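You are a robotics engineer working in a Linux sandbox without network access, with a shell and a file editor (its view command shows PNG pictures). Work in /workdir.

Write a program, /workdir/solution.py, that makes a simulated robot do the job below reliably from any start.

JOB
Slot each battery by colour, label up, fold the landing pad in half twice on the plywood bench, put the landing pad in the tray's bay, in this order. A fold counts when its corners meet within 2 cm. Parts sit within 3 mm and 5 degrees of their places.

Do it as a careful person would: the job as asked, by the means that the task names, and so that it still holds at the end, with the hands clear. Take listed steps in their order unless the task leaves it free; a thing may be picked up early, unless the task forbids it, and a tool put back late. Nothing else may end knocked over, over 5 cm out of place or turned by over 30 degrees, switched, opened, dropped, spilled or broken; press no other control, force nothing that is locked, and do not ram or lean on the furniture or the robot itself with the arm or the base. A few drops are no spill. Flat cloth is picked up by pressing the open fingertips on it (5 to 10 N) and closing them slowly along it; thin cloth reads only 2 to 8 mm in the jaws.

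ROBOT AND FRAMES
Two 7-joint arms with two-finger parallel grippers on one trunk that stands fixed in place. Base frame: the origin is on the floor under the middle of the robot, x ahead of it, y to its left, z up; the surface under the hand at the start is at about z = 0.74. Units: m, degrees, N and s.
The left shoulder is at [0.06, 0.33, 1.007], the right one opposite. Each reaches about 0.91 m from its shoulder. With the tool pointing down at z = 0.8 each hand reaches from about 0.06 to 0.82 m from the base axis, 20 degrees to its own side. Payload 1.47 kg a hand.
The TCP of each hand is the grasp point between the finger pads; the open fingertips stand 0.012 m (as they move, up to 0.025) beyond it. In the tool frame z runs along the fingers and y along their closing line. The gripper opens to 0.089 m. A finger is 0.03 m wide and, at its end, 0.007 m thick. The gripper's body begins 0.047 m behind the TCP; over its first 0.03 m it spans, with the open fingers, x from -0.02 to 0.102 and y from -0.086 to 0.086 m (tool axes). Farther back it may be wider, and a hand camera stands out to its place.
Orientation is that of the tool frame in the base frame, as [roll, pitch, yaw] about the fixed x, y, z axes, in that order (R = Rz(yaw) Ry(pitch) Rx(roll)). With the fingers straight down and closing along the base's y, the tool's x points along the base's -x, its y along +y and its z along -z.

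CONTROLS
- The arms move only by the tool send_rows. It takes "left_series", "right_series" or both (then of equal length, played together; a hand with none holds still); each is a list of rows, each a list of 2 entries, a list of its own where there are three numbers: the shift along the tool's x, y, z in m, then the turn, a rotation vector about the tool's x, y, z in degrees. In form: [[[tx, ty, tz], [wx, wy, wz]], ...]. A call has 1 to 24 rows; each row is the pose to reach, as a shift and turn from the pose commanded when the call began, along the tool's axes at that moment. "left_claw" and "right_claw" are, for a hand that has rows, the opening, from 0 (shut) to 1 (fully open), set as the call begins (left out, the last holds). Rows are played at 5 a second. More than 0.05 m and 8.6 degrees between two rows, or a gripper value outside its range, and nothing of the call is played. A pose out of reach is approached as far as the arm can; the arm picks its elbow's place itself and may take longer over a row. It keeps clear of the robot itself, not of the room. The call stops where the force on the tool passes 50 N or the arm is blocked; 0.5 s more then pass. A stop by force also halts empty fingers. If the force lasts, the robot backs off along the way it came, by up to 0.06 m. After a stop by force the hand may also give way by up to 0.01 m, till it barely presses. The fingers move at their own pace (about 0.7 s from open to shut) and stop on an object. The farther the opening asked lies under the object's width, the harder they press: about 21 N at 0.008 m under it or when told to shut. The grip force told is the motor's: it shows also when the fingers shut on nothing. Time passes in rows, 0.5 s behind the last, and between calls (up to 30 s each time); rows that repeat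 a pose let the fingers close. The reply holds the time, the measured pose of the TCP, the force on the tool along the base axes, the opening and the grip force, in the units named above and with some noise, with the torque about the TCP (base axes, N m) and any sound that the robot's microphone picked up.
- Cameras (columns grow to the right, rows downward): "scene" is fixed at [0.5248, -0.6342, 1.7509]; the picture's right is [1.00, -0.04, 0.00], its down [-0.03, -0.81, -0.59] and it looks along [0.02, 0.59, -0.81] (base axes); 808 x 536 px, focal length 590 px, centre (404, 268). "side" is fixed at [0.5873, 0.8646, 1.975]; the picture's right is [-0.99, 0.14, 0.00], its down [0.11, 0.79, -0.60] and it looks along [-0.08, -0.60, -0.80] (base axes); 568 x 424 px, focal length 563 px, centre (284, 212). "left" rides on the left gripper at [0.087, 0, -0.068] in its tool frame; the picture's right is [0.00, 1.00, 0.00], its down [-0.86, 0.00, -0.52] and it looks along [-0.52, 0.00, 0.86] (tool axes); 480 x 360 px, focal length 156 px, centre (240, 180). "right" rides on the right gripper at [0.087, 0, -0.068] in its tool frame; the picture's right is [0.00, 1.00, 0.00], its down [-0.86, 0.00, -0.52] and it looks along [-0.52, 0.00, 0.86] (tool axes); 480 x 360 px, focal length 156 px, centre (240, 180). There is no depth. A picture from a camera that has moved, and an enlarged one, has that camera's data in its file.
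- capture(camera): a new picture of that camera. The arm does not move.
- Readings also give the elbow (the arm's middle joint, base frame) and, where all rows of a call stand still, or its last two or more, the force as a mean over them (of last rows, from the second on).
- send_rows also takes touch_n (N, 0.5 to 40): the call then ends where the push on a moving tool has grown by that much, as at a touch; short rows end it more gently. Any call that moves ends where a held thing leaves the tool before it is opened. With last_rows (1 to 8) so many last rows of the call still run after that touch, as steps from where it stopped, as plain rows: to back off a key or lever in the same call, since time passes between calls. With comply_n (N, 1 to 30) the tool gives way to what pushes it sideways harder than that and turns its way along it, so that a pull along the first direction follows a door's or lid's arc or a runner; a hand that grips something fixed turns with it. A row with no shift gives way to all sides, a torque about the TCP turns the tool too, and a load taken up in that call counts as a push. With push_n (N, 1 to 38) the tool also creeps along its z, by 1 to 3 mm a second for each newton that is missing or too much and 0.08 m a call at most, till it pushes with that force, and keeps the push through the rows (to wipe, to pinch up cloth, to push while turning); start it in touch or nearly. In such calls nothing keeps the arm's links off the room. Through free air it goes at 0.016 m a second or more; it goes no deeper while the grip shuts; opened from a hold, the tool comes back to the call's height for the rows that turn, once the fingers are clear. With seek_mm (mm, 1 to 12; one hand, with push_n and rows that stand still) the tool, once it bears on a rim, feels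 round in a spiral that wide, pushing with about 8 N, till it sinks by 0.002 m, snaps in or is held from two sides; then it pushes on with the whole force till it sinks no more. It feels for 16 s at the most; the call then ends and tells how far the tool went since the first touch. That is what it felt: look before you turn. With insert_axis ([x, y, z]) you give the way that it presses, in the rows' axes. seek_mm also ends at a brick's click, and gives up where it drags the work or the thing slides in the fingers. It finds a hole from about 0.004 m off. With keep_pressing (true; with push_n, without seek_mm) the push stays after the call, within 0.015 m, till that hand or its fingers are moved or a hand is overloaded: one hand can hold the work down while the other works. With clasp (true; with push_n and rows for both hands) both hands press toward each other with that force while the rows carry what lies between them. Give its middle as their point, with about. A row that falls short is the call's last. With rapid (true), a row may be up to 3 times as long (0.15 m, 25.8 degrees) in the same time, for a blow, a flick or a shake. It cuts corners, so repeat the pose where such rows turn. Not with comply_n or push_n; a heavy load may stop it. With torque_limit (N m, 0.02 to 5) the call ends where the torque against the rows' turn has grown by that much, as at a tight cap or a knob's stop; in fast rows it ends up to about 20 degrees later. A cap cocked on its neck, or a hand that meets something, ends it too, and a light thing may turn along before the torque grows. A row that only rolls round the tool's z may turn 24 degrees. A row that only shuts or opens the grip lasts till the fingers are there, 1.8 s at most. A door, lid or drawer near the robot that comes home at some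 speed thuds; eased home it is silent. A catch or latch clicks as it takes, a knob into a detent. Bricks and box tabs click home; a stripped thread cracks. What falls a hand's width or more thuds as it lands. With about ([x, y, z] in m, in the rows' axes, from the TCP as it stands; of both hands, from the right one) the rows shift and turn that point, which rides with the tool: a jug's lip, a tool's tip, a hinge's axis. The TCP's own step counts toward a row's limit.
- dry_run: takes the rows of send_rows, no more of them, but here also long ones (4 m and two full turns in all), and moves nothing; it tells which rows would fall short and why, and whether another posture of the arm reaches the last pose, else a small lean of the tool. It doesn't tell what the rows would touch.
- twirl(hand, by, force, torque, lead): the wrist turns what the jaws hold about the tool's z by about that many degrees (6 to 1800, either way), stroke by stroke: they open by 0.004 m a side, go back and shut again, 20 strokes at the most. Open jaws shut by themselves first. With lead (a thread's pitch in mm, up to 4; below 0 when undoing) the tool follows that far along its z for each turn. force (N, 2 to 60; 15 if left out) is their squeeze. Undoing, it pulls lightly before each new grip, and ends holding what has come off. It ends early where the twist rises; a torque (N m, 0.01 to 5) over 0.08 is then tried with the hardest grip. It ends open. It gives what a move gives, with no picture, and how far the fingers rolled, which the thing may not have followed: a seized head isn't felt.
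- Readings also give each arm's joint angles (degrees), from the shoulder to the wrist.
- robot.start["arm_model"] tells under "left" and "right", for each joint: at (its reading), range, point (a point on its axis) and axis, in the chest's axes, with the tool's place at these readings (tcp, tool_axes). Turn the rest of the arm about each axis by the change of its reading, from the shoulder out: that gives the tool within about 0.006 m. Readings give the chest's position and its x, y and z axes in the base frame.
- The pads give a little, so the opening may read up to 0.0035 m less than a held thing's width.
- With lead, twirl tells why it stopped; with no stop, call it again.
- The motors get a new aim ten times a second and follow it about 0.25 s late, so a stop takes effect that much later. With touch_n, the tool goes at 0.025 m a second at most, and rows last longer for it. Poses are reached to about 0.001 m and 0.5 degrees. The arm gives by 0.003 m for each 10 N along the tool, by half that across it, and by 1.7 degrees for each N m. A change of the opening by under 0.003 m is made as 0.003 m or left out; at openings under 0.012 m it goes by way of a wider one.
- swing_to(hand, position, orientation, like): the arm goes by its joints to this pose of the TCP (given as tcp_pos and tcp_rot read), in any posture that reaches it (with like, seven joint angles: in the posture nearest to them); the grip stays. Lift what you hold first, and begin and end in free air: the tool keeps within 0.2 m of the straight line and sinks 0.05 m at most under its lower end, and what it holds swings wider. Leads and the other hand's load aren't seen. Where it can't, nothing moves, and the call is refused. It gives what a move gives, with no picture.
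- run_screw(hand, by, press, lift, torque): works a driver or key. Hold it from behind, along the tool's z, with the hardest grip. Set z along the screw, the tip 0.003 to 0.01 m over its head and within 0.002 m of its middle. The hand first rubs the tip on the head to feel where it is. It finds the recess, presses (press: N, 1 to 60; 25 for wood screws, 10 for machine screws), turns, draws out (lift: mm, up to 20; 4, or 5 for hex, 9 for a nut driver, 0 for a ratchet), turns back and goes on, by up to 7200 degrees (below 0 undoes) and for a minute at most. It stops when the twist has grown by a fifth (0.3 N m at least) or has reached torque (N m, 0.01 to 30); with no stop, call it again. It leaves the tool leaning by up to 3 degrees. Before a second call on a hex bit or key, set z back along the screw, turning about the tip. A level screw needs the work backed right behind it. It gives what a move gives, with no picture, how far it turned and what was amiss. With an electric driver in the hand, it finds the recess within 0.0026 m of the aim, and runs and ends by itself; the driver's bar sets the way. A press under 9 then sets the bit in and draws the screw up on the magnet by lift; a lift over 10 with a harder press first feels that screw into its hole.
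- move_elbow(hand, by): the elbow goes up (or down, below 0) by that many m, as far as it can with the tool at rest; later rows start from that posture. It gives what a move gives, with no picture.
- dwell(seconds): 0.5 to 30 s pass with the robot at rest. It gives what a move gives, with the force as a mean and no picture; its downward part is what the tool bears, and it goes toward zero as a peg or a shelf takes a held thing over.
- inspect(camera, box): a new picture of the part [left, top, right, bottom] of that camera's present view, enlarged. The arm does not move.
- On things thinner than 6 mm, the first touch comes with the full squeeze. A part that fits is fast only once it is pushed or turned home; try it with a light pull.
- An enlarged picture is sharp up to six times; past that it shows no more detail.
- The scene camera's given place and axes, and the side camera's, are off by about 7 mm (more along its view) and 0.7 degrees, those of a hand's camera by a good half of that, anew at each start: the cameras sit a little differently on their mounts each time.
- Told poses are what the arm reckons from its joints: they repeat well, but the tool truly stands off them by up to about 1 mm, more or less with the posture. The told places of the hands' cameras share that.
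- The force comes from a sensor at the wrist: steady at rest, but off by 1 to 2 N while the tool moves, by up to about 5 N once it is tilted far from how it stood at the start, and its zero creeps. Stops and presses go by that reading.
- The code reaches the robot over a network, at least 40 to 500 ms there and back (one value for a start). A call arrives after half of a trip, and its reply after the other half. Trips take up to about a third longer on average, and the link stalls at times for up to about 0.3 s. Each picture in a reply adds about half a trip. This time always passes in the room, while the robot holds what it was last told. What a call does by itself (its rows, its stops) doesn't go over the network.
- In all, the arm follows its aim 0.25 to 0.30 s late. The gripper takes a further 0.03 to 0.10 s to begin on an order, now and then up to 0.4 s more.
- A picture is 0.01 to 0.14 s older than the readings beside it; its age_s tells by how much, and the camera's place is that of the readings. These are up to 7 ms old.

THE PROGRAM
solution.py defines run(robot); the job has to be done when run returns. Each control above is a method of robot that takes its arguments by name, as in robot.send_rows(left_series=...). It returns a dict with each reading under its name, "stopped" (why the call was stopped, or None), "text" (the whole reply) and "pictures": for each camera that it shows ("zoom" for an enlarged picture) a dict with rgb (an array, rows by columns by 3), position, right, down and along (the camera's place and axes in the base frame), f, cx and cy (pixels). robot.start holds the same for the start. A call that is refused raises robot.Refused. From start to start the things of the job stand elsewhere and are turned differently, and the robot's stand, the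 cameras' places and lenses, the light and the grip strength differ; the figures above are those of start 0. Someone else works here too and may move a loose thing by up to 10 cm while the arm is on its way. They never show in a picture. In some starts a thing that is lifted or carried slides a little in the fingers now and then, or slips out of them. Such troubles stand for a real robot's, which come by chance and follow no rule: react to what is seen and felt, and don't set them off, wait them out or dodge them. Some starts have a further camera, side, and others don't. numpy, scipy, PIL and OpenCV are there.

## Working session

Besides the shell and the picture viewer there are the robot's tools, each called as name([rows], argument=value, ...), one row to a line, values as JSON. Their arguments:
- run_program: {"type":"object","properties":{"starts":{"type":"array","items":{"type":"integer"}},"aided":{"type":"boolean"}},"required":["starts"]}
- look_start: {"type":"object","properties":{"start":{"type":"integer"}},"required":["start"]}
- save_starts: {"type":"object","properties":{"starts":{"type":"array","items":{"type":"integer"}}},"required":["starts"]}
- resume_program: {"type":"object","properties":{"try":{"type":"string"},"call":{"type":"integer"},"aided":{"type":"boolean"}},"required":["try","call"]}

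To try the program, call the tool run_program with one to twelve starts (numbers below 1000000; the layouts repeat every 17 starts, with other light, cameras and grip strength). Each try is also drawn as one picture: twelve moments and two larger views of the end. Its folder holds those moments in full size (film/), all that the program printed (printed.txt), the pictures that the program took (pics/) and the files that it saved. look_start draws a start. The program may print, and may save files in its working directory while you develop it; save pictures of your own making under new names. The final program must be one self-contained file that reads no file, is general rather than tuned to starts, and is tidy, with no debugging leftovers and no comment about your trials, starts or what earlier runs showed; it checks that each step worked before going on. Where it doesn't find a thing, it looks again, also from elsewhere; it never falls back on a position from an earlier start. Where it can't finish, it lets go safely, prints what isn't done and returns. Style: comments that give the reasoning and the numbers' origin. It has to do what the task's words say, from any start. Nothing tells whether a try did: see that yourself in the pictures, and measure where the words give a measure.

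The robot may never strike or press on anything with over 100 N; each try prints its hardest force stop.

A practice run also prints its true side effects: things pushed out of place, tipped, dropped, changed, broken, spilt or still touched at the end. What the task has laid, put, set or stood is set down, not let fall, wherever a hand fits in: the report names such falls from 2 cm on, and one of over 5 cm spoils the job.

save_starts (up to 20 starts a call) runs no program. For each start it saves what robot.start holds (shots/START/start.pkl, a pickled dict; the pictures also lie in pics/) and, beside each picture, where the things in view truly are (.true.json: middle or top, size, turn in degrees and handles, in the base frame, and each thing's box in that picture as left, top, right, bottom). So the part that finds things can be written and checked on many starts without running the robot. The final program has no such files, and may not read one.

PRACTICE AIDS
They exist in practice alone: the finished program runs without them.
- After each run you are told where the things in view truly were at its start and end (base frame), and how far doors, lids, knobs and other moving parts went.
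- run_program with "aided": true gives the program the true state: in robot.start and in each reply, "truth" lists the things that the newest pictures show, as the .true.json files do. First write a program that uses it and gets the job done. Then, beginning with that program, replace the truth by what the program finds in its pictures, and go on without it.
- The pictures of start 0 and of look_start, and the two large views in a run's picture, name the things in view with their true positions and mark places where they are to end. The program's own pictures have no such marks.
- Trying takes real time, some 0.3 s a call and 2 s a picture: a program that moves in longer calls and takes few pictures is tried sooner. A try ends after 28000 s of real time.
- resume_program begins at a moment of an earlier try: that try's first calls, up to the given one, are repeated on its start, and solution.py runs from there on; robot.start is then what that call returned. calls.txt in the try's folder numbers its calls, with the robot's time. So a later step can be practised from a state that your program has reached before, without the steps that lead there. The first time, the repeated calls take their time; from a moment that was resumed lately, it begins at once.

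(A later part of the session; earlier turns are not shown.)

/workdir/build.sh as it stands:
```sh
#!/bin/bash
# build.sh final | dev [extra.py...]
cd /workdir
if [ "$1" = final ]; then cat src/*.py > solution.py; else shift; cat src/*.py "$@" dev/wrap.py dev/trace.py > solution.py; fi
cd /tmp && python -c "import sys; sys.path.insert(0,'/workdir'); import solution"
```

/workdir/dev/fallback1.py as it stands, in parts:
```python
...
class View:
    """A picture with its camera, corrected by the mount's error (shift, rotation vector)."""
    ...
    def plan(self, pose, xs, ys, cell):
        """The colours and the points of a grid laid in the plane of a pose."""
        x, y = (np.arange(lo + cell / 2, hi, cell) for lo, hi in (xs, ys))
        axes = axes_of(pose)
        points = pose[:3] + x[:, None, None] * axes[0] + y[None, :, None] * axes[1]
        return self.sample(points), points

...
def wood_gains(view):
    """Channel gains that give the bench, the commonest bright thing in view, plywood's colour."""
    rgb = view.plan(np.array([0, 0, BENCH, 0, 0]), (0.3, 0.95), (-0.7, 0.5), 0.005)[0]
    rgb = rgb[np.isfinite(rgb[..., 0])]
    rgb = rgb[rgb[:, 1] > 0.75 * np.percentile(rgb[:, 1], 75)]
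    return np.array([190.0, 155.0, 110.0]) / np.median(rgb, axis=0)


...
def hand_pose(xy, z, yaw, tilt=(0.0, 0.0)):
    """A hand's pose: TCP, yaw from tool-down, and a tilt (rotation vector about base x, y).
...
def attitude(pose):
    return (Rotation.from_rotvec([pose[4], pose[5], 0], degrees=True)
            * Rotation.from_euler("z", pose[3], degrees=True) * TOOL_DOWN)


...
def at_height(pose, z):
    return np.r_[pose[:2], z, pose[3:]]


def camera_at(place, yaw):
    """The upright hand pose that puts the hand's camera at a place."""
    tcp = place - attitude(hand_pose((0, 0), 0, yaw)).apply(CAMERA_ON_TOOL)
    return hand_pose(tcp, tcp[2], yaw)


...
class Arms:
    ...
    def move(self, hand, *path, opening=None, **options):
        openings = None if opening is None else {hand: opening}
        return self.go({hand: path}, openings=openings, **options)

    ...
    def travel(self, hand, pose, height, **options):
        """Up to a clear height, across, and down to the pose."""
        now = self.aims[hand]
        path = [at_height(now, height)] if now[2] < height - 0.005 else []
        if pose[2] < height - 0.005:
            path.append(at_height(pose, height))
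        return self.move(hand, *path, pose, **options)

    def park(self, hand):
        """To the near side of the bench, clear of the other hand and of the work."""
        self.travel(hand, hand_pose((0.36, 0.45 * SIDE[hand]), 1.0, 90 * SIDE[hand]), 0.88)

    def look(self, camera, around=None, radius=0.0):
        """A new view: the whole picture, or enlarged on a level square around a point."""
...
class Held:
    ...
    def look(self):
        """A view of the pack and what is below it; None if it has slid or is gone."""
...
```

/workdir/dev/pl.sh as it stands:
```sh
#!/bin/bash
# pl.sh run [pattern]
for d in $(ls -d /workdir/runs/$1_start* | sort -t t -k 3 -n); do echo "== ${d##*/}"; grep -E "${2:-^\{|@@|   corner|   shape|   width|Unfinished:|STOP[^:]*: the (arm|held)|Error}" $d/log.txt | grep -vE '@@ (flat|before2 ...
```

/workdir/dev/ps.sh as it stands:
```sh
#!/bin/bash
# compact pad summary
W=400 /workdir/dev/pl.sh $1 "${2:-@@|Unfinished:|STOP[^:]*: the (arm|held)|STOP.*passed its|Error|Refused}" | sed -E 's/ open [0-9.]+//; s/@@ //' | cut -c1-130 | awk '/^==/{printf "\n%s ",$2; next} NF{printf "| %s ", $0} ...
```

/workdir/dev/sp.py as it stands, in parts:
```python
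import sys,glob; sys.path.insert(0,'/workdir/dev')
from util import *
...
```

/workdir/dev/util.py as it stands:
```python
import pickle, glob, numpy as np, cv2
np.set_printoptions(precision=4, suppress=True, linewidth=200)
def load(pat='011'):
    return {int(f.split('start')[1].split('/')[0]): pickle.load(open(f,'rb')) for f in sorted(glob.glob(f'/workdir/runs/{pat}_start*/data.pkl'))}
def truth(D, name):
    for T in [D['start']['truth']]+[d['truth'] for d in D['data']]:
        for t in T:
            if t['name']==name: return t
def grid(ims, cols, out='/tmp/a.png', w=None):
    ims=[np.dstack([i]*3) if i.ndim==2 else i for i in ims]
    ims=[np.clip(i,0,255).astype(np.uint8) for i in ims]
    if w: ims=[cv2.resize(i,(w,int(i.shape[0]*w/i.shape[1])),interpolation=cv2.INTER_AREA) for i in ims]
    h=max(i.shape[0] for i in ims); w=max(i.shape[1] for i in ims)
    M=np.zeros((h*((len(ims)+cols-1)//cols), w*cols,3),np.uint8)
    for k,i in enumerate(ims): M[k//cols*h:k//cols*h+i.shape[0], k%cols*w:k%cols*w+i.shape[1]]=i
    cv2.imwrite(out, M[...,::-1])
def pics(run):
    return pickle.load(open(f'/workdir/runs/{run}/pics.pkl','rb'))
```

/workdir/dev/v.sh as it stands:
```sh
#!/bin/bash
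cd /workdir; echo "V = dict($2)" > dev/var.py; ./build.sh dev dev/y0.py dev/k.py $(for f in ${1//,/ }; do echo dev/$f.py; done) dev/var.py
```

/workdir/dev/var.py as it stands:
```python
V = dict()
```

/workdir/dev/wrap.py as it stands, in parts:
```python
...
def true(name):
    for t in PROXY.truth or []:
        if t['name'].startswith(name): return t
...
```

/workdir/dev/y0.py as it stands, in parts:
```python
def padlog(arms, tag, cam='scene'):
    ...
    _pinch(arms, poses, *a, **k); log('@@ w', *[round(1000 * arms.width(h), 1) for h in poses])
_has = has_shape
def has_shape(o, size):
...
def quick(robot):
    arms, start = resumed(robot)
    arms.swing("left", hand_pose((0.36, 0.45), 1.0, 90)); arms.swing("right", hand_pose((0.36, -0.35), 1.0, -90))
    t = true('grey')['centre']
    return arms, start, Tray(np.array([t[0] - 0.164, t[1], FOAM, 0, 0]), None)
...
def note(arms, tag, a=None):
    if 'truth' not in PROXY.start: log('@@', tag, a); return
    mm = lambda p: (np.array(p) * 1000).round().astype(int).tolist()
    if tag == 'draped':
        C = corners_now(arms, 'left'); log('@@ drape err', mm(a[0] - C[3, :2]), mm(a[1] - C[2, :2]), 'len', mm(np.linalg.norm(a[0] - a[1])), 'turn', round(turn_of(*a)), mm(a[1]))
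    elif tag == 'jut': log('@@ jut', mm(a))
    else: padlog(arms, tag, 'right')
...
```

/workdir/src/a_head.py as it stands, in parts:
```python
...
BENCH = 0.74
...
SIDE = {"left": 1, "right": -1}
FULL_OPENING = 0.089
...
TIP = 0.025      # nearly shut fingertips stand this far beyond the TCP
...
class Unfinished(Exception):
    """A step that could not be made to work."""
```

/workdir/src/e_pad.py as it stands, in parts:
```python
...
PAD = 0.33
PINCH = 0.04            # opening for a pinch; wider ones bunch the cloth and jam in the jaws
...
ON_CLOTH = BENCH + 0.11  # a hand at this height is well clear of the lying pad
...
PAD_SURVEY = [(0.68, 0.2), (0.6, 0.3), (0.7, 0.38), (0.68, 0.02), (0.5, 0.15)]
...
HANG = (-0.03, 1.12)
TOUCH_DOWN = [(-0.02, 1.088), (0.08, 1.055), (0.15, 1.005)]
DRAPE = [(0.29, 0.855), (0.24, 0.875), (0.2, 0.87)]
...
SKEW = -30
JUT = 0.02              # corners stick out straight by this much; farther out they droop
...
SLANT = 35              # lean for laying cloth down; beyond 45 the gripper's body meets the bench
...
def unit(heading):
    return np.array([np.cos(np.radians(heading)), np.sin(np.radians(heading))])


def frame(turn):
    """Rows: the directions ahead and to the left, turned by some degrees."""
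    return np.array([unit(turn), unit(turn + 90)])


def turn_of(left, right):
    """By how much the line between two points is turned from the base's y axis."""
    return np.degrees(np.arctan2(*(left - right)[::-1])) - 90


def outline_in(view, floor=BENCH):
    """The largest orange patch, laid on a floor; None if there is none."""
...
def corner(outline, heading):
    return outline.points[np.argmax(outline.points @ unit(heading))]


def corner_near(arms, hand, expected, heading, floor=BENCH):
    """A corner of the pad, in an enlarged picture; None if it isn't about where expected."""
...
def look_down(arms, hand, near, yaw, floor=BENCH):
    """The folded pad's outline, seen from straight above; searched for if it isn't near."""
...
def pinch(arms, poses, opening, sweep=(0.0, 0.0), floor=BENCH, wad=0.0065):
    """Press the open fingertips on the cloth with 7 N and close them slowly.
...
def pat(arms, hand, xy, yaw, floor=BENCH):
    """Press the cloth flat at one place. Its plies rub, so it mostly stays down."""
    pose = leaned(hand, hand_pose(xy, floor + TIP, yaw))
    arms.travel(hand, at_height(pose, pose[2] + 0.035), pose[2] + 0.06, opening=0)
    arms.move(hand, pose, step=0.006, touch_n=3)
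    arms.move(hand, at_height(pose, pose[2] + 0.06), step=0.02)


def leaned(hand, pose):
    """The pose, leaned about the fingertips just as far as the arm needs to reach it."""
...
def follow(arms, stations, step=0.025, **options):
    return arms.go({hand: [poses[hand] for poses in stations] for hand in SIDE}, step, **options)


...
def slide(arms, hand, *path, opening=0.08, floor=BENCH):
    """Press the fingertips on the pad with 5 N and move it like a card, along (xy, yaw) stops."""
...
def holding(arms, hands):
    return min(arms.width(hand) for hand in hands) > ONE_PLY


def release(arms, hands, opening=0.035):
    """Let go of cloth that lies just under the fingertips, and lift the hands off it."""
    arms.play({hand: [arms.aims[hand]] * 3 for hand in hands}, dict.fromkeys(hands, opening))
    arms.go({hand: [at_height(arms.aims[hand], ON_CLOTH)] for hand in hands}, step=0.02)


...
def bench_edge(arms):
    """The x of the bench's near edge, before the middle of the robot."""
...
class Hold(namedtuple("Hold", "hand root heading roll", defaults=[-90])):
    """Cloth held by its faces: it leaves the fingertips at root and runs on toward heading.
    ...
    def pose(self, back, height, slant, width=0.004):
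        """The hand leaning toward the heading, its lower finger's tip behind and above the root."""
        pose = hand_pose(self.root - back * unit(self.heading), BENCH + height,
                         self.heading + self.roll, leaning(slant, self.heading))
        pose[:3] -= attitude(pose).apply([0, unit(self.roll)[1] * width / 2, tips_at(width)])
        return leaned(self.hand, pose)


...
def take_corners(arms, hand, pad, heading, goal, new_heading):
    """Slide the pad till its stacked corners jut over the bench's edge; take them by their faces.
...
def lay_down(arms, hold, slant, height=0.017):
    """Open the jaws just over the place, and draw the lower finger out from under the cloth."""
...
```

View /tmp/a.png

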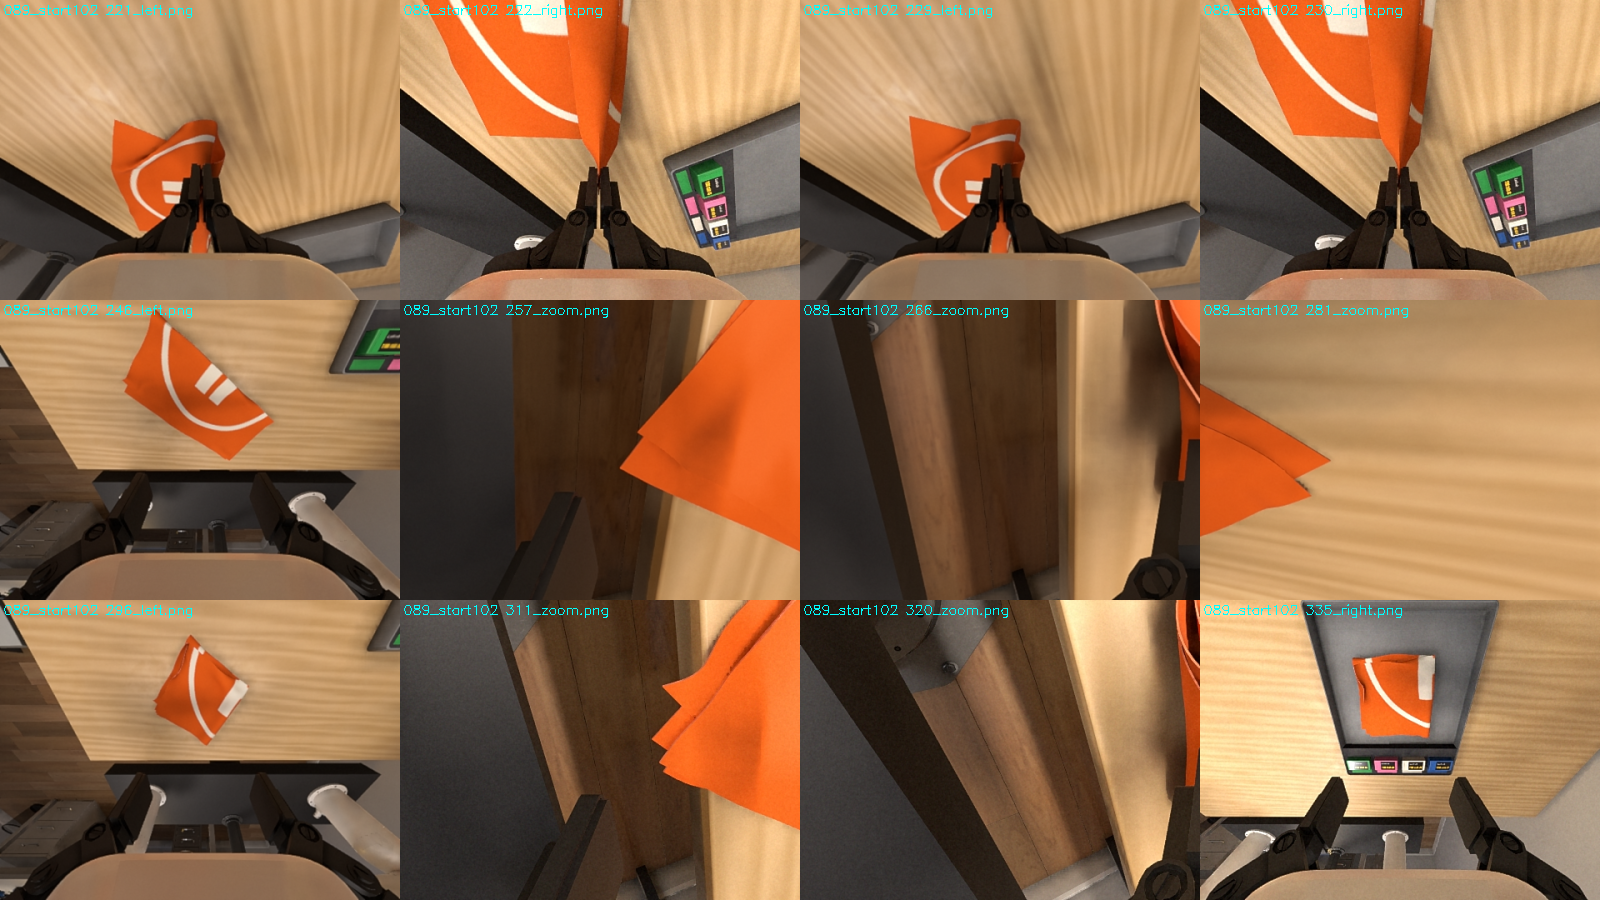

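```bash
cd /workdir; grep -n "^def \|^class \|^[A-Z]" dev/e_pad_edge1.txt; sed -n '/^def near_corners/,/^def fold_to_left/p' dev/e_pad_edge1.txt | head -5; cat dev/z2.py; grep -l "e_pad_edge\|take_hem" runs/*/solution.py 2>/dev/null | sed -E 's/runs\/([0-9]+)_.*/\1/' | sort -u | paste -sd' '
```

```text
3:Outline = namedtuple("Outline", "points middle size turn area")
5:PAD = 0.33
6:PINCH = 0.04            # opening for a pinch; wider ones bunch the cloth and jam in the jaws
7:ONE_PLY = 0.0008        # empty jaws read 0, and about 2 mm for each ply
8:ON_CLOTH = BENCH + 0.11  # a hand at this height is well clear of the lying pad
10:PAD_SURVEY = [(0.68, 0.2), (0.6, 0.3), (0.7, 0.38), (0.68, 0.02), (0.5, 0.15)]
13:HANG = (0.05, 0.37)
14:DRAPE = [(0.03, 0.335), (-0.09, 0.28), (-0.27, 0.1), (-0.21, 0.115), (-0.16, 0.105)]
15:SKEW = -30
18:def unit(heading):
22:def frame(turn):
27:def turn_of(left, right):
32:def outline_in(view, floor=BENCH):
54:def corner(outline, heading):
58:def corner_near(arms, hand, expected, heading, floor=BENCH):
70:def has_shape(outline, size):
76:def look_down(arms, hand, near, yaw, floor=BENCH):
93:def press(arms, poses, width, force, rows=3):
104:def tips_at(opening):
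109:def pinch(arms, poses, opening, sweep=(0.0, 0.0), floor=BENCH, wad=0.0065):
124:def ease_jams(arms, poses, wad):
133:def pat(arms, hand, xy, yaw, floor=BENCH):
141:def leaned(hand, pose):
152:def follow(arms, stations, step=0.025, **options):
158:def holding(arms, hands):
162:def bench_edge(arms):
173:def slide(arms, hand, *path):
186:class Hold(namedtuple("Hold", "root heading roll")):
200:def poses_of(holds, *where):
204:def hover_at_edge(arms, holds):
210:def take_at_edge(arms, holds, jut):
222:def lay_down(arms, holds, slant, floor=0.0):
230:def spread_pad(arms, near=None):
240:def take_near_corners(arms, edge):
268:def abreast(middle, turn):
274:def drape(arms, hem):
290:def fold_toward_robot(arms, edge):
308:JUT1, SPAN, JUT, SLANT, W2 = 0.016, 0.29, 0.018, 35, 0.065
309:LAND1, LAND2, LAND3, RZ = 0.005, (0.005, 0, -0.004), 0.04, 0.017
310:FLIP, JUT2, HEAD, BAYHEAD, TOUCH, SL3, RZ3 = 0, 0.021, 0, -45, 0.275, 20, 0.017
311:BAY_X, BAY = 0.208, (0.264, 0.302)
312:def note(arms, tag, *a): pass
def DEV(robot):
    globals().update(V)
    arms, start, tray = quick(robot)
    globals().update({k: v[start] for k, v in V.items() if isinstance(v, dict)})
    edge = bench_edge(arms)
    pad = fold_to_left(arms, fold_toward_robot(arms, edge), edge)
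    lay_in_bay(arms, tray, pad, edge)
    arms.park('right')
```

```bash
cd /workdir; sed -n '150,306p' dev/e_pad_edge1.txt; grep -l "take_at_edge" runs/*/solution.py 2>/dev/null | sed -E 's/runs\/([0-9]+)_.*/\1/' | sort -u | paste -sd' '
```

```text
def follow(arms, stations, step=0.025, **options):
    """Play a list of {hand: pose}."""
    return arms.go({hand: [poses[hand] for poses in stations] for hand in stations[0]}, step,
                   **options)


def holding(arms, hands):
    return min(arms.width(hand) for hand in hands) > ONE_PLY


def bench_edge(arms):
    """The x of the bench's near edge, before the middle of the robot."""
    arms.travel("right", camera_at(np.array([0.3, -0.02, BENCH + 0.3]), -90), HOVER)
    view = arms.look("right", np.array([0.27, -0.07, BENCH]), (0.11, 0.04))
    rgb, points = view.plan(np.array([0, 0, BENCH, 0, 0]), (0.17, 0.37), (-0.1, -0.04), 0.001)
    arms.park("right")
    # Floor and stand are less than half as bright as plywood.
    profile = np.nanmedian(rgb[..., 1], axis=1)
    return points[np.flatnonzero(profile < 0.65 * np.nanmedian(profile[-40:])).max(initial=0), 0, 0]


def slide(arms, hand, *path):
    """Press the open fingertips on the pad and move it like a card, along (x, y, yaw) waypoints."""
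    opening = 0.08
    poses = [hand_pose(xy, BENCH + tips_at(opening) + 0.006, yaw) for xy, yaw in path]
    arms.travel(hand, at_height(poses[0], BENCH + 0.06), ON_CLOTH, opening=opening)
    arms.move(hand, poses[0], step=0.01)
    press(arms, {hand: poses[0]}, opening, 5)
    for pose in poses[1:]:
        arms.move(hand, at_height(pose, arms.pose(hand)[2]), step=0.015, push_n=5)
        arms.aims[hand][2] = arms.pose(hand)[2]
    arms.move(hand, at_height(arms.aims[hand], ON_CLOTH), step=0.02)


class Hold(namedtuple("Hold", "root heading roll")):
    """Cloth held by its faces.

    It leaves the fingertips at root and runs on toward heading; the hand's yaw is heading + roll.
    """

    def pose(self, back, height, slant, width=0.004):
        """The hand leaning toward the heading, its lower finger's tip behind and above the root."""
        pose = hand_pose(self.root - back * unit(self.heading), BENCH + height,
                         self.heading + self.roll, leaning(slant, self.heading))
        pose[:3] += attitude(pose).apply([0, -np.sign(self.roll) * width / 2, -tips_at(width)])
        return pose


def poses_of(holds, *where):
    return {hand: hold.pose(*where) for hand, hold in holds.items()}


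def hover_at_edge(arms, holds):
    poses = poses_of(holds, 0.04, 0.03, 28, W2)
    follow(arms, [{hand: at_height(pose, max(ON_CLOTH, arms.aims[hand][2])) for hand, pose in poses.items()},
                  poses], 0.04, openings=dict.fromkeys(holds, W2))


def take_at_edge(arms, holds, jut):
    """Bring the lower finger up under cloth that juts over the bench's edge, and shut the jaws."""
    follow(arms, [poses_of(holds, jut + 0.01, 0.004, 28, W2),
                  poses_of(holds, jut - 0.006, -0.024, 28, W2)], 0.01)
    follow(arms, [poses_of(holds, jut - 0.007, -0.005, 35, W2),
                  poses_of(holds, max(jut - 0.012, 0.002), 0.006, 45, W2),
                  poses_of(holds, 0.001, 0.004, 45, W2)], 0.005)
    for width in (0.04, 0.02, 0):
        arms.play({hand: [pose] * 2 for hand, pose in poses_of(holds, 0.001, 0.004, 45, width).items()},
                  dict.fromkeys(holds, width))


def lay_down(arms, holds, slant, floor=0.0):
    """Open the jaws just over the place, and draw the lower finger out from under the cloth."""
    height = floor + RZ
    arms.play({hand: [hold.pose(0, height, slant, width) for width in (0.012, 0.02, 0.02)]
               for hand, hold in holds.items()}, dict.fromkeys(holds, 0.02))
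    follow(arms, [poses_of(holds, 0.04, height + 0.055, slant, 0.02)], 0.01)


def spread_pad(arms, near=None):
    """The outline of the spread pad. Its turned-over corner doesn't change the enclosing square."""
    for place in ([] if near is None else [near + (0.08, 0)]) + PAD_SURVEY:
        arms.travel("left", camera_at(np.r_[place, BENCH + 0.38], 180), 1.0, opening=FULL_OPENING)
        outline = outline_in(arms.look("left"))
        if outline is not None and np.abs(outline.size - PAD).max() < 0.012:
            return outline
    raise Unfinished("I can't make out the landing pad's corners")


def take_near_corners(arms, edge):
    """Slide the pad's near hem over the bench's edge and take its ends. Returns how deep."""
    goal, near = np.array([edge - JUT1, 0.0]), None
    for _ in range(6):
        pad = spread_pad(arms, near)
        x = unit(pad.turn)
        slide(arms, "left", (pad.middle - (PAD / 2 - 0.045) * x, 180 + pad.turn),
              (goal + (0.085, 0), 180), (goal + (0.045, 0), 180))
        near = goal + (PAD / 2, 0)
        holds = {hand: Hold(np.array([edge, goal[1] + side * SPAN / 2]), 0, 90 * side)
                 for hand, side in SIDE.items()}
        hover_at_edge(arms, holds)
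        corners = [corner_near(arms, hand, goal + (0, side * PAD / 2), 135 * side, BENCH - 0.003)
                   for hand, side in SIDE.items()]
        note(arms, "edge", corners)
        if not any(seen is None for seen in corners):
            x, y = np.mean(corners, axis=0)
            holds = {hand: hold._replace(root=hold.root + (0, y - goal[1])) for hand, hold in holds.items()}
            take_at_edge(arms, holds, edge - x)
            note(arms, "T1")
            if holding(arms, SIDE):
                follow(arms, [poses_of(holds, -0.04, 0.07, 30), poses_of(holds, -0.1, 0.2, 0)])
                return edge - x
            lay_down(arms, holds, 35)
        arms.park("right")
    raise Unfinished("I can't pick up the landing pad")


def abreast(middle, turn):
    """Both hands' holds on a hem."""
    return {hand: Hold(middle + side * SPAN / 2 * unit(turn + 90), turn, 90 * side)
            for hand, side in SIDE.items()}


def drape(arms, hem):
    """Hang the held pad up and lay its lower half on the bench. Returns the lying corners."""
    holds = abreast(hem, SKEW)
    follow(arms, [poses_of(holds, *HANG, 0)], 0.035)
    arms.robot.dwell(seconds=1)
    follow(arms, [{hand: leaned(hand, pose) for hand, pose in poses_of(holds, *place, 0).items()}
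                  for place in DRAPE])
    corners = []
    for hand, side in SIDE.items():
        expected = hem + side * PAD / 2 * unit(SKEW + 90)
        outline = outline_in(arms.look(hand, np.r_[expected, BENCH], 0.07))
        # The held part is in the air and seems wider than it is; 150 degrees picks the lying corner.
        corners.append(expected if outline is None else corner(outline, SKEW + 150 * side))
    return np.array(corners)


def fold_toward_robot(arms, edge):
    """The first fold. Returns the corners of the strip's hem.

    The pad is hung up by its near corners, which also lets a turned-over corner fall open, draped
    on the bench, and the held corners are laid on the other two.
    """
    depth = take_near_corners(arms, edge)
    corners = drape(arms, np.array([edge + 0.02, -0.02]) + PAD / 2 * unit(SKEW + 90))
    note(arms, "draped", corners)
    turn = turn_of(*corners)
    holds = abreast(corners.mean(axis=0) + (depth + LAND1) * unit(turn), turn)
    follow(arms, [poses_of(holds, -0.04, 0.06, SLANT), poses_of(holds, 0, 0.033, SLANT)], 0.02)
    follow(arms, [poses_of(holds, 0, RZ, SLANT)], 0.006)
    lay_down(arms, holds, SLANT)
    return corners


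082
```

```bash
cd /workdir; dev/ps.sh 082 | sed -E 's/, /,/g' | cut -c1-700; python - <<'E'
import json,glob,numpy as np
for s in range(17):
    fs=glob.glob(f'/workdir/shots/{s}/*.true.json')+glob.glob(f'/workdir/shots/{s}/pics/*.true.json')
    T={}
    for f in fs:
        d=json.load(open(f))
        for t in (d if isinstance(d,list) else d.get('things',[])): T[t['name']]=t
    p=T.get('landing pad'); b=T.get('plywood bench'); g=T.get('grey field tray')
    if p: 
        C=np.array(p['own_corners']); print(s,'C0',C[0,:2],'C1',C[1,:2],'turn',round(np.degrees(np.arctan2(*(C[0]-C[1])[1::-1]))-90),'bench',b and (b.get('top') or b.get('centre')),b and b.get('size'),'tray',g and g['centre'][:2])
E
```

```text
082_start18 | edge 221.5 | edge [209,162,1] [235,-167,1] err [2,2] None w 64.7 64.7 | edge [217,163,1] [224,-170,1] err [2,1] [2,-1] w 64.7 64.7 | #40 65.3  [follow<take_at_edge<take_near_corners<fold_toward_robot<DEV] {} l: [0.2337,0.1433,0.7775] [-138.0,0.0,-89.9] F[0.0,-0.4 | T1 [225,159,0] [222,-169,7] w 2.0 1.6 | draped [448,232,1] [231,0,1] err [-84,-26] [3,0] w 2.0 1.6 | F1 R [22,-28,0] L [-65,-4,0] C2 [202,-2,739] C3 [438,225,741] 
082_start21 | edge 219.5 | <run_path>.Unfinished: I cant make out the landing pads corners 
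082_start27 | edge 219.5 | <run_path>.Unfinished: I cant make out the landing pads corners 
082_start31 | edge 221.5 | edge [202,160,-24] [246,-163,1] err [-3,-16] None w 64.8 64.8 | <run_path>.Unfinished: I cant make out the landing pads corners 
0 C0 [0.603 0.454] C1 [0.539 0.133] turn -11 bench [0.625, -0.225, 0.74] [1.41, 0.8] tray [0.67, -0.35]
1 C0 [0.469 0.334] C1 [0.428 0.01 ] turn -7 bench [0.625, -0.325, 0.74] [1.41, 0.8] tray [0.67, -0.45]
2 C0 [0.458 0.467] C1 [0.461 0.14 ] turn 1 bench [0.625, -0.225, 0.74] [1.41, 0.8] tray [0.67, -0.35]
3 C0 [0.43  0.278] C1 [ 0.464 -0.048] turn 6 bench [0.625, -0.325, 0.74] [1.41, 0.8] tray None
4 C0 [0.517 0.318] C1 [ 0.507 -0.009] turn -2 bench [0.625, -0.325, 0.74] [1.41, 0.8] tray [0.67, -0.45]
5 C0 [0.452 0.332] C1 [0.462 0.005] turn 2 bench [0.625, -0.275, 0.74] [1.41, 0.8] tray [0.67, -0.4]
6 C0 [0.604 0.38 ] C1 [0.525 0.063] turn -14 bench [0.625, -0.325, 0.74] [1.41, 0.8] tray [0.67, -0.45]
7 C0 [0.526 0.448] C1 [0.553 0.122] turn 5 bench [0.625, -0.225, 0.74] [1.41, 0.8] tray [0.67, -0.35]
8 C0 [0.545 0.425] C1 [0.504 0.101] turn -7 bench [0.625, -0.225, 0.74] [1.41, 0.8] tray [0.67, -0.35]
9 C0 [0.58  0.404] C1 [0.503 0.086] turn -14 bench [0.625, -0.275, 0.74] [1.41, 0.8] tray [0.67, -0.4]
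10 C0 [0.487 0.322] C1 [0.566 0.004] turn 14 bench [0.625, -0.275, 0.74] [1.41, 0.8] tray [0.67, -0.4]
11 C0 [0.451 0.276] C1 [ 0.483 -0.05 ] turn 6 bench [0.625, -0.325, 0.74] [1.41, 0.8] tray None
12 C0 [0.577 0.51 ] C1 [0.575 0.183] turn 0 bench [0.675, -0.125, 0.74] [1.41, 0.8] tray [0.72, -0.25]
13 C0 [0.552 0.453] C1 [0.522 0.127] turn -5 bench [0.625, -0.175, 0.74] [1.41, 0.8] tray [0.67, -0.3]
14 C0 [0.468 0.414] C1 [0.416 0.091] turn -9 bench [0.625, -0.275, 0.74] [1.41, 0.8] tray [0.67, -0.4]
15 C0 [0.537 0.472] C1 [0.536 0.145] turn 0 bench [0.625, -0.225, 0.74] [1.41, 0.8] tray [0.67, -0.35]
16 C0 [0.435 0.331] C1 [0.447 0.003] turn 2 bench [0.625, -0.325, 0.74] [1.41, 0.8] tray [0.67, -0.45]
```

```bash
cd /workdir; awk '{printf "%s:%s(%s) ", $1, substr($4,1,4), $2}' runs/089_start102/calls.txt | fold -w 3000 | grep -o " 16[0-9]:.* 225:" | cut -c1-1500
```

```text
(no output)
```

```bash
cd /workdir; sed -n '160,225p' runs/089_start102/calls.txt | awk '{printf "%s:%s(%s) ", $1, substr($4,1,4), $2}'
```

```text
160:capt(273.6) 161:send(277.2) 162:send(279.0) 163:send(280.5) 164:send(282.8) 165:send(284.8) 166:send(287.4) 167:capt(287.8) 168:send(292.3) 169:capt(292.7) 170:insp(293.4) 171:capt(294.0) 172:insp(294.6) 173:send(296.2) 174:send(297.6) 175:send(299.1) 176:send(300.8) 177:send(301.9) 178:send(303.6) 179:send(305.1) 180:send(306.4) 181:send(310.4) 182:dwel(312.3) 183:send(317.2) 184:send(321.6) 185:capt(322.0) 186:capt(322.7) 187:send(325.3) 188:send(327.6) 189:dwel(329.5) 190:send(334.4) 191:send(338.8) 192:capt(339.2) 193:capt(339.9) 194:send(342.7) 195:send(344.0) 196:send(346.0) 197:send(347.7) 198:send(351.5) 199:send(357.2) 200:send(358.6) 201:send(361.1) 202:send(362.7) 203:send(365.4) 204:send(368.1) 205:send(369.7) 206:send(374.4) 207:capt(374.9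) 208:send(378.9) 209:send(380.7) 210:send(382.2) 211:send(384.4) 212:send(386.3) 213:send(390.5) 214:capt(390.9) 215:send(394.9) 216:capt(395.3) 217:insp(395.9) 218:send(398.5) 219:send(401.5) 220:send(402.8) 221:send(404.2) 222:send(405.5) 223:send(407.2) 224:capt(407.7) 225:insp(408.3) 
```

```bash
cd /workdir; cat > dev/off.py <<'E'
import sys,json,glob; sys.path.insert(0,'/workdir/dev'); sys.path.insert(0,'/workdir')
from util import *
exec(''.join(open(f).read() for f in sorted(glob.glob('/workdir/src/*.py'))))
def view_of(run,n,gains=None):
    f=glob.glob(f'/workdir/runs/{run}/pics/{int(n):03d}_*.png')[0]
    d=json.load(open(f.replace('.png','.json'))); d['rgb']=cv2.imread(f)[...,::-1]
    return View(d,np.zeros(6),np.ones(3) if gains is None else gains)
def planview(v,c,w,z=0.742,n=400,txt=''):
    rgb=v.plan(np.array([c[0],c[1],z,0,0]),(-w,w),(-w,w),2*w/n)[0]
    im=np.clip(np.nan_to_num(rgb),0,255)[::-1,::-1].astype(np.uint8).copy(); cv2.putText(im,txt,(3,14),0,0.45,(0,255,255)); return im
E
cat > /tmp/t.py <<'E'
exec(open('/workdir/dev/off.py').read())
R='089_start102'
gl,gr=wood_gains(view_of(R,193)),wood_gains(view_of(R,148))
ims=[]
for a,b in ((221,222),(229,230)):
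    vs=view_of(R,a,gl),view_of(R,b,gr)
    C=np.array([corner(outline_in(v),SKEW+150*s) for v,s in zip(vs,(1,-1))]); print(C,np.linalg.norm(C[0]-C[1]),turn_of(*C))
    ims+=[planview(v,(0.42,0.1),0.25) for v in vs]
v=view_of(R,246,gl); o=outline_in(v); print(corner(o,SKEW+150),corner(o,SKEW+120),corner(o,SKEW-150),corner(o,SKEW-120))
ims+=[planview(v,(0.42,0.1),0.25)]
ims+=[planview(view_of(R,201,gl),(0.6,0.2),0.25)]
grid(ims,3)
E
rm -f /tmp/a.png; python /tmp/t.py
```

```text
[[ 0.4618  0.2447]
 [ 0.2623 -0.0103]] 0.3237672775312468 -38.037953734391756
[[ 0.4603  0.2537]
 [ 0.2668 -0.0118]] 0.328530820471984 -36.085073042853146
[0.4558 0.2537] [0.4558 0.2537] [ 0.2623 -0.0118] [ 0.2623 -0.0118]
```

View /tmp/a.png

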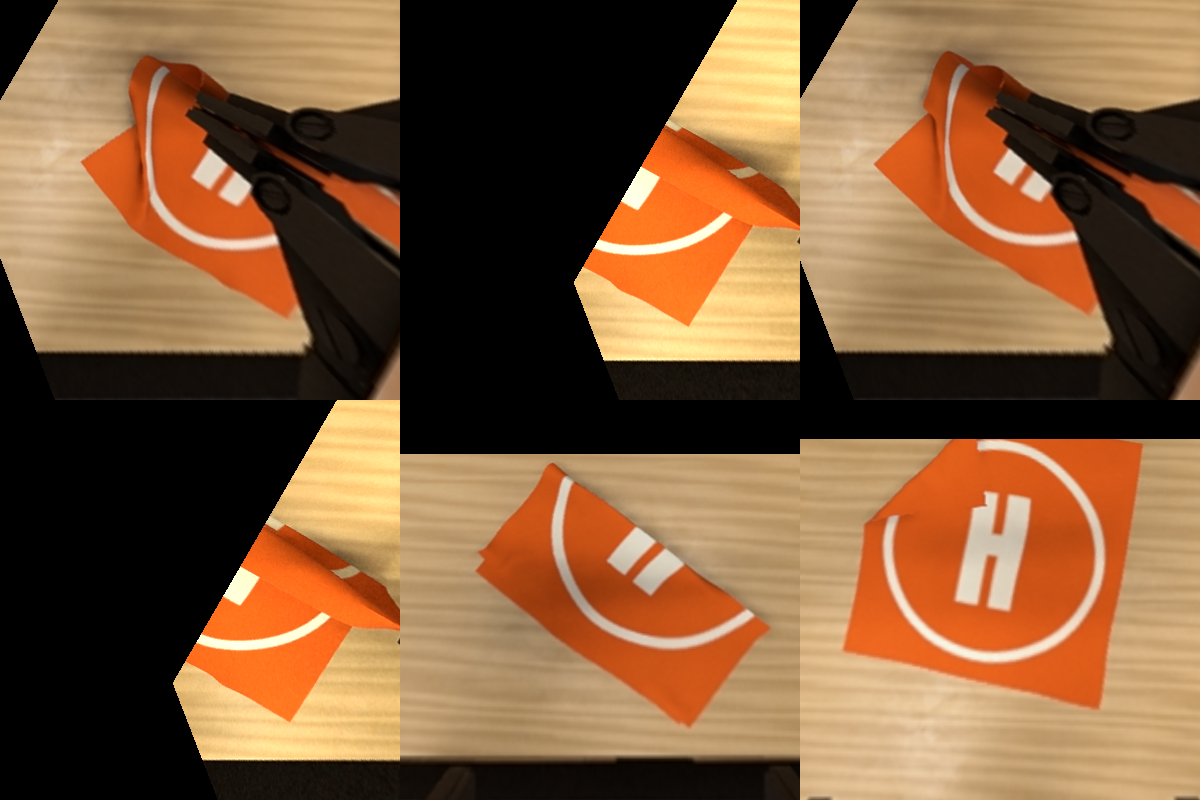

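```bash
cd /workdir; cp src/e_pad.py dev/e_pad_v9.txt; cat > dev/h1.py <<'E'
def spread_pad(arms):
    for place in PAD_SURVEY:
        arms.travel("left", camera_at(np.r_[place, BENCH + 0.38], 180), 1.0, opening=FULL_OPENING)
        outline = outline_in(arms.look("left"))
        if outline is not None:
            corners = corner(outline, 135), corner(outline, -135)
            if abs(np.linalg.norm(np.subtract(*corners)) - PAD) < 0.025:
                return corners
    raise Unfinished("I can't make out the landing pad's corners")


def pinch_corner(arms, hand, expected, heading, offset, yaw, sweep=(0.0, 0.0)):
    """Pinch the pad at an offset from the corner that points toward heading. Returns the corner."""
    for _ in range(4):
        arms.travel(hand, hand_pose(expected + offset, 0.83, yaw), ON_CLOTH, opening=PINCH)
        seen = corner_near(arms, hand, expected, heading)
        expected = expected if seen is None else seen
        grip = hand_pose(expected + offset, 0.8, yaw)
        arms.move(hand, grip)
        pinch(arms, {hand: grip}, PINCH, sweep)
        arms.move(hand, at_height(arms.aims[hand], 0.785), step=0.02)
        if holding(arms, [hand]):
            return expected
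        release(arms, [hand])
    raise Unfinished("I can't pick up the landing pad")


def fold_toward_robot(arms, edge):
    left, right = spread_pad(arms)
    goal, heading, new = np.array([edge, -0.025]), turn_of(left, right) + 45, SKEW + 45
    aim = goal - (JUT - 0.004) * unit(new)
    slide(arms, "left", *[(xy + 0.09 * unit(way), way + 90) for xy, way in
                          ((right, heading), (aim + 0.06 * unit(new), new), (aim, new))])
    arms.park("left")
    pad = look_down(arms, "right", aim + PAD / np.sqrt(2) * unit(new), -180)
    hold, depth, pad = take_corners(arms, "right", pad, new, goal, new)
    arms.move("right", hold.pose(0, 0.007, 45), step=0.015)
    turn = hold.heading - 45
    x, y = frame(turn)
    left = pinch_corner(arms, "left", corner(pad, turn + 135), turn + 135, 0.015 * (x - y), 270 + turn)
    span = np.linalg.norm(arms.aims["left"][:2] - hold.root) + STRETCH
    log('@@ span', round(span * 1000), 'turn', round(turn))
    hem = np.array([edge + 0.02, -0.01]) + PAD / 2 * unit(SKEW + 90)
    x, y = frame(SKEW)

    def station(ahead, z):
        root = hem + ahead * x - span / 2 * y
        if TW:
            right = Hold("right", root, SKEW + 90, -180 + 0).pose(0, z - TIP - BENCH + DZ, TW, 0)
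        else:
            right = Hold("right", root, SKEW + 45).pose(0, z - TIP - BENCH + DZ, 0)
        return {"left": leaned("left", hand_pose(root + span * y, z, 270 + SKEW)), "right": right}

    for _ in range(3):
        follow(arms, [station(0.04, 0.88), station(*HANG)], 0.03)
        arms.robot.dwell(seconds=1)
        hang_log(arms, hem)
        follow(arms, [station(*place) for place in TOUCH_DOWN], 0.012)
        follow(arms, [station(*place) for place in DRAPE], 0.02)
        outlines = [outline_in(arms.look(hand)) for hand in SIDE]
        if None in outlines or not holding(arms, SIDE):
            raise Unfinished("the landing pad slipped")
        corners = np.array([corner(outline, SKEW + 150 * side)
                            for outline, side in zip(outlines, SIDE.values())])
        note(arms, "draped", corners)
        if abs(np.linalg.norm(corners[0] - corners[1]) - PAD) < 0.008 and abs(turn_of(*corners) - SKEW) < 4:
            break
        follow(arms, [station(0.12, 1.0)])
    turn = turn_of(*corners)
    x, y = frame(turn)
    landing = Hold("right", corners[1] + (depth + L1[0]) * unit(turn + 45) + L1[1] * y, turn + 45)
    spot = corners[0] + L1[2] * x - L1[3] * y
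    def low(ahead, zl, zr):
        return {"left": hand_pose(spot + ahead * x, zl, 270 + turn),
                "right": landing._replace(root=landing.root + ahead * x).pose(0, zr, SLANT)}
    follow(arms, [low(0.03, 0.82, 0.06), low(0, 0.79, 0.033)])
    follow(arms, [low(0, BENCH + TIP + 0.017, 0.017)], 0.006)
    release(arms, ["left"])
    lay_down(arms, landing, SLANT)
    arms.park("right")
    for tip, side in zip(corners, (1, -1)):
        pat(arms, "left", tip + 0.016 * unit(SKEW - 45 * side), 90 + SKEW)
    r = look_down(arms, "left", corners.mean(axis=0) + PAD / 4 * unit(SKEW), 180)
    padlog(arms, 'F1')
    return r

def hang_log(arms, hem):
    arms.robot.capture(camera='scene'); C = np.array(true('landing')['own_corners'])
    log('@@ hang', *[(1000 * np.r_[frame(SKEW) @ (c[:2] - hem), c[2] - BENCH]).round().astype(int).tolist() for c in C])
STRETCH, TW, DZ, L1 = 0.0, 0, 0.0, (0.005, 0.0, 0.033, 0.014)
E
cat > dev/z1.py <<'E'
def DEV(robot):
    globals().update(V)
    arms, start, tray = quick(robot)
    globals().update({k: v[start] for k, v in V.items() if isinstance(v, dict)})
    fold_toward_robot(arms, bench_edge(arms))
E
sed -i 's/^_has = has_shape/if 0: pass/; /^def has_shape/,+1d' dev/y0.py
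python - <<'E'
import sys; exec(open('/workdir/dev/off.py').read())
for h in (Hold("right", np.array([0.3,0.0]), 60, -180).pose(0,0.3,45,0), Hold("right", np.array([0.3,0.0]), 15).pose(0,0.3,0), Hold("right", np.array([0.55,-0.15]), 60, -180).pose(0,0.09,45,0)):
    print(h, attitude(h).as_matrix().T.round(2).tolist())
E
dev/v.sh h1,z1 "TW={18:0,21:45,22:0,23:45,26:0,27:45,31:0,33:45}"
```

```text
[   0.2912   -0.0153    1.0577 -120.       38.9711  -22.5   ] [[0.35, 0.61, 0.71], [0.87, -0.5, 0.0], [0.35, 0.61, -0.71]]
[  0.3019   0.0005   1.065  -75.       0.      -0.    ] [[-0.26, 0.97, 0.0], [0.97, 0.26, 0.0], [0.0, 0.0, -1.0]]
[   0.5412   -0.1653    0.8477 -120.       38.9711  -22.5   ] [[0.35, 0.61, 0.71], [0.87, -0.5, 0.0], [0.35, 0.61, -0.71]]
```

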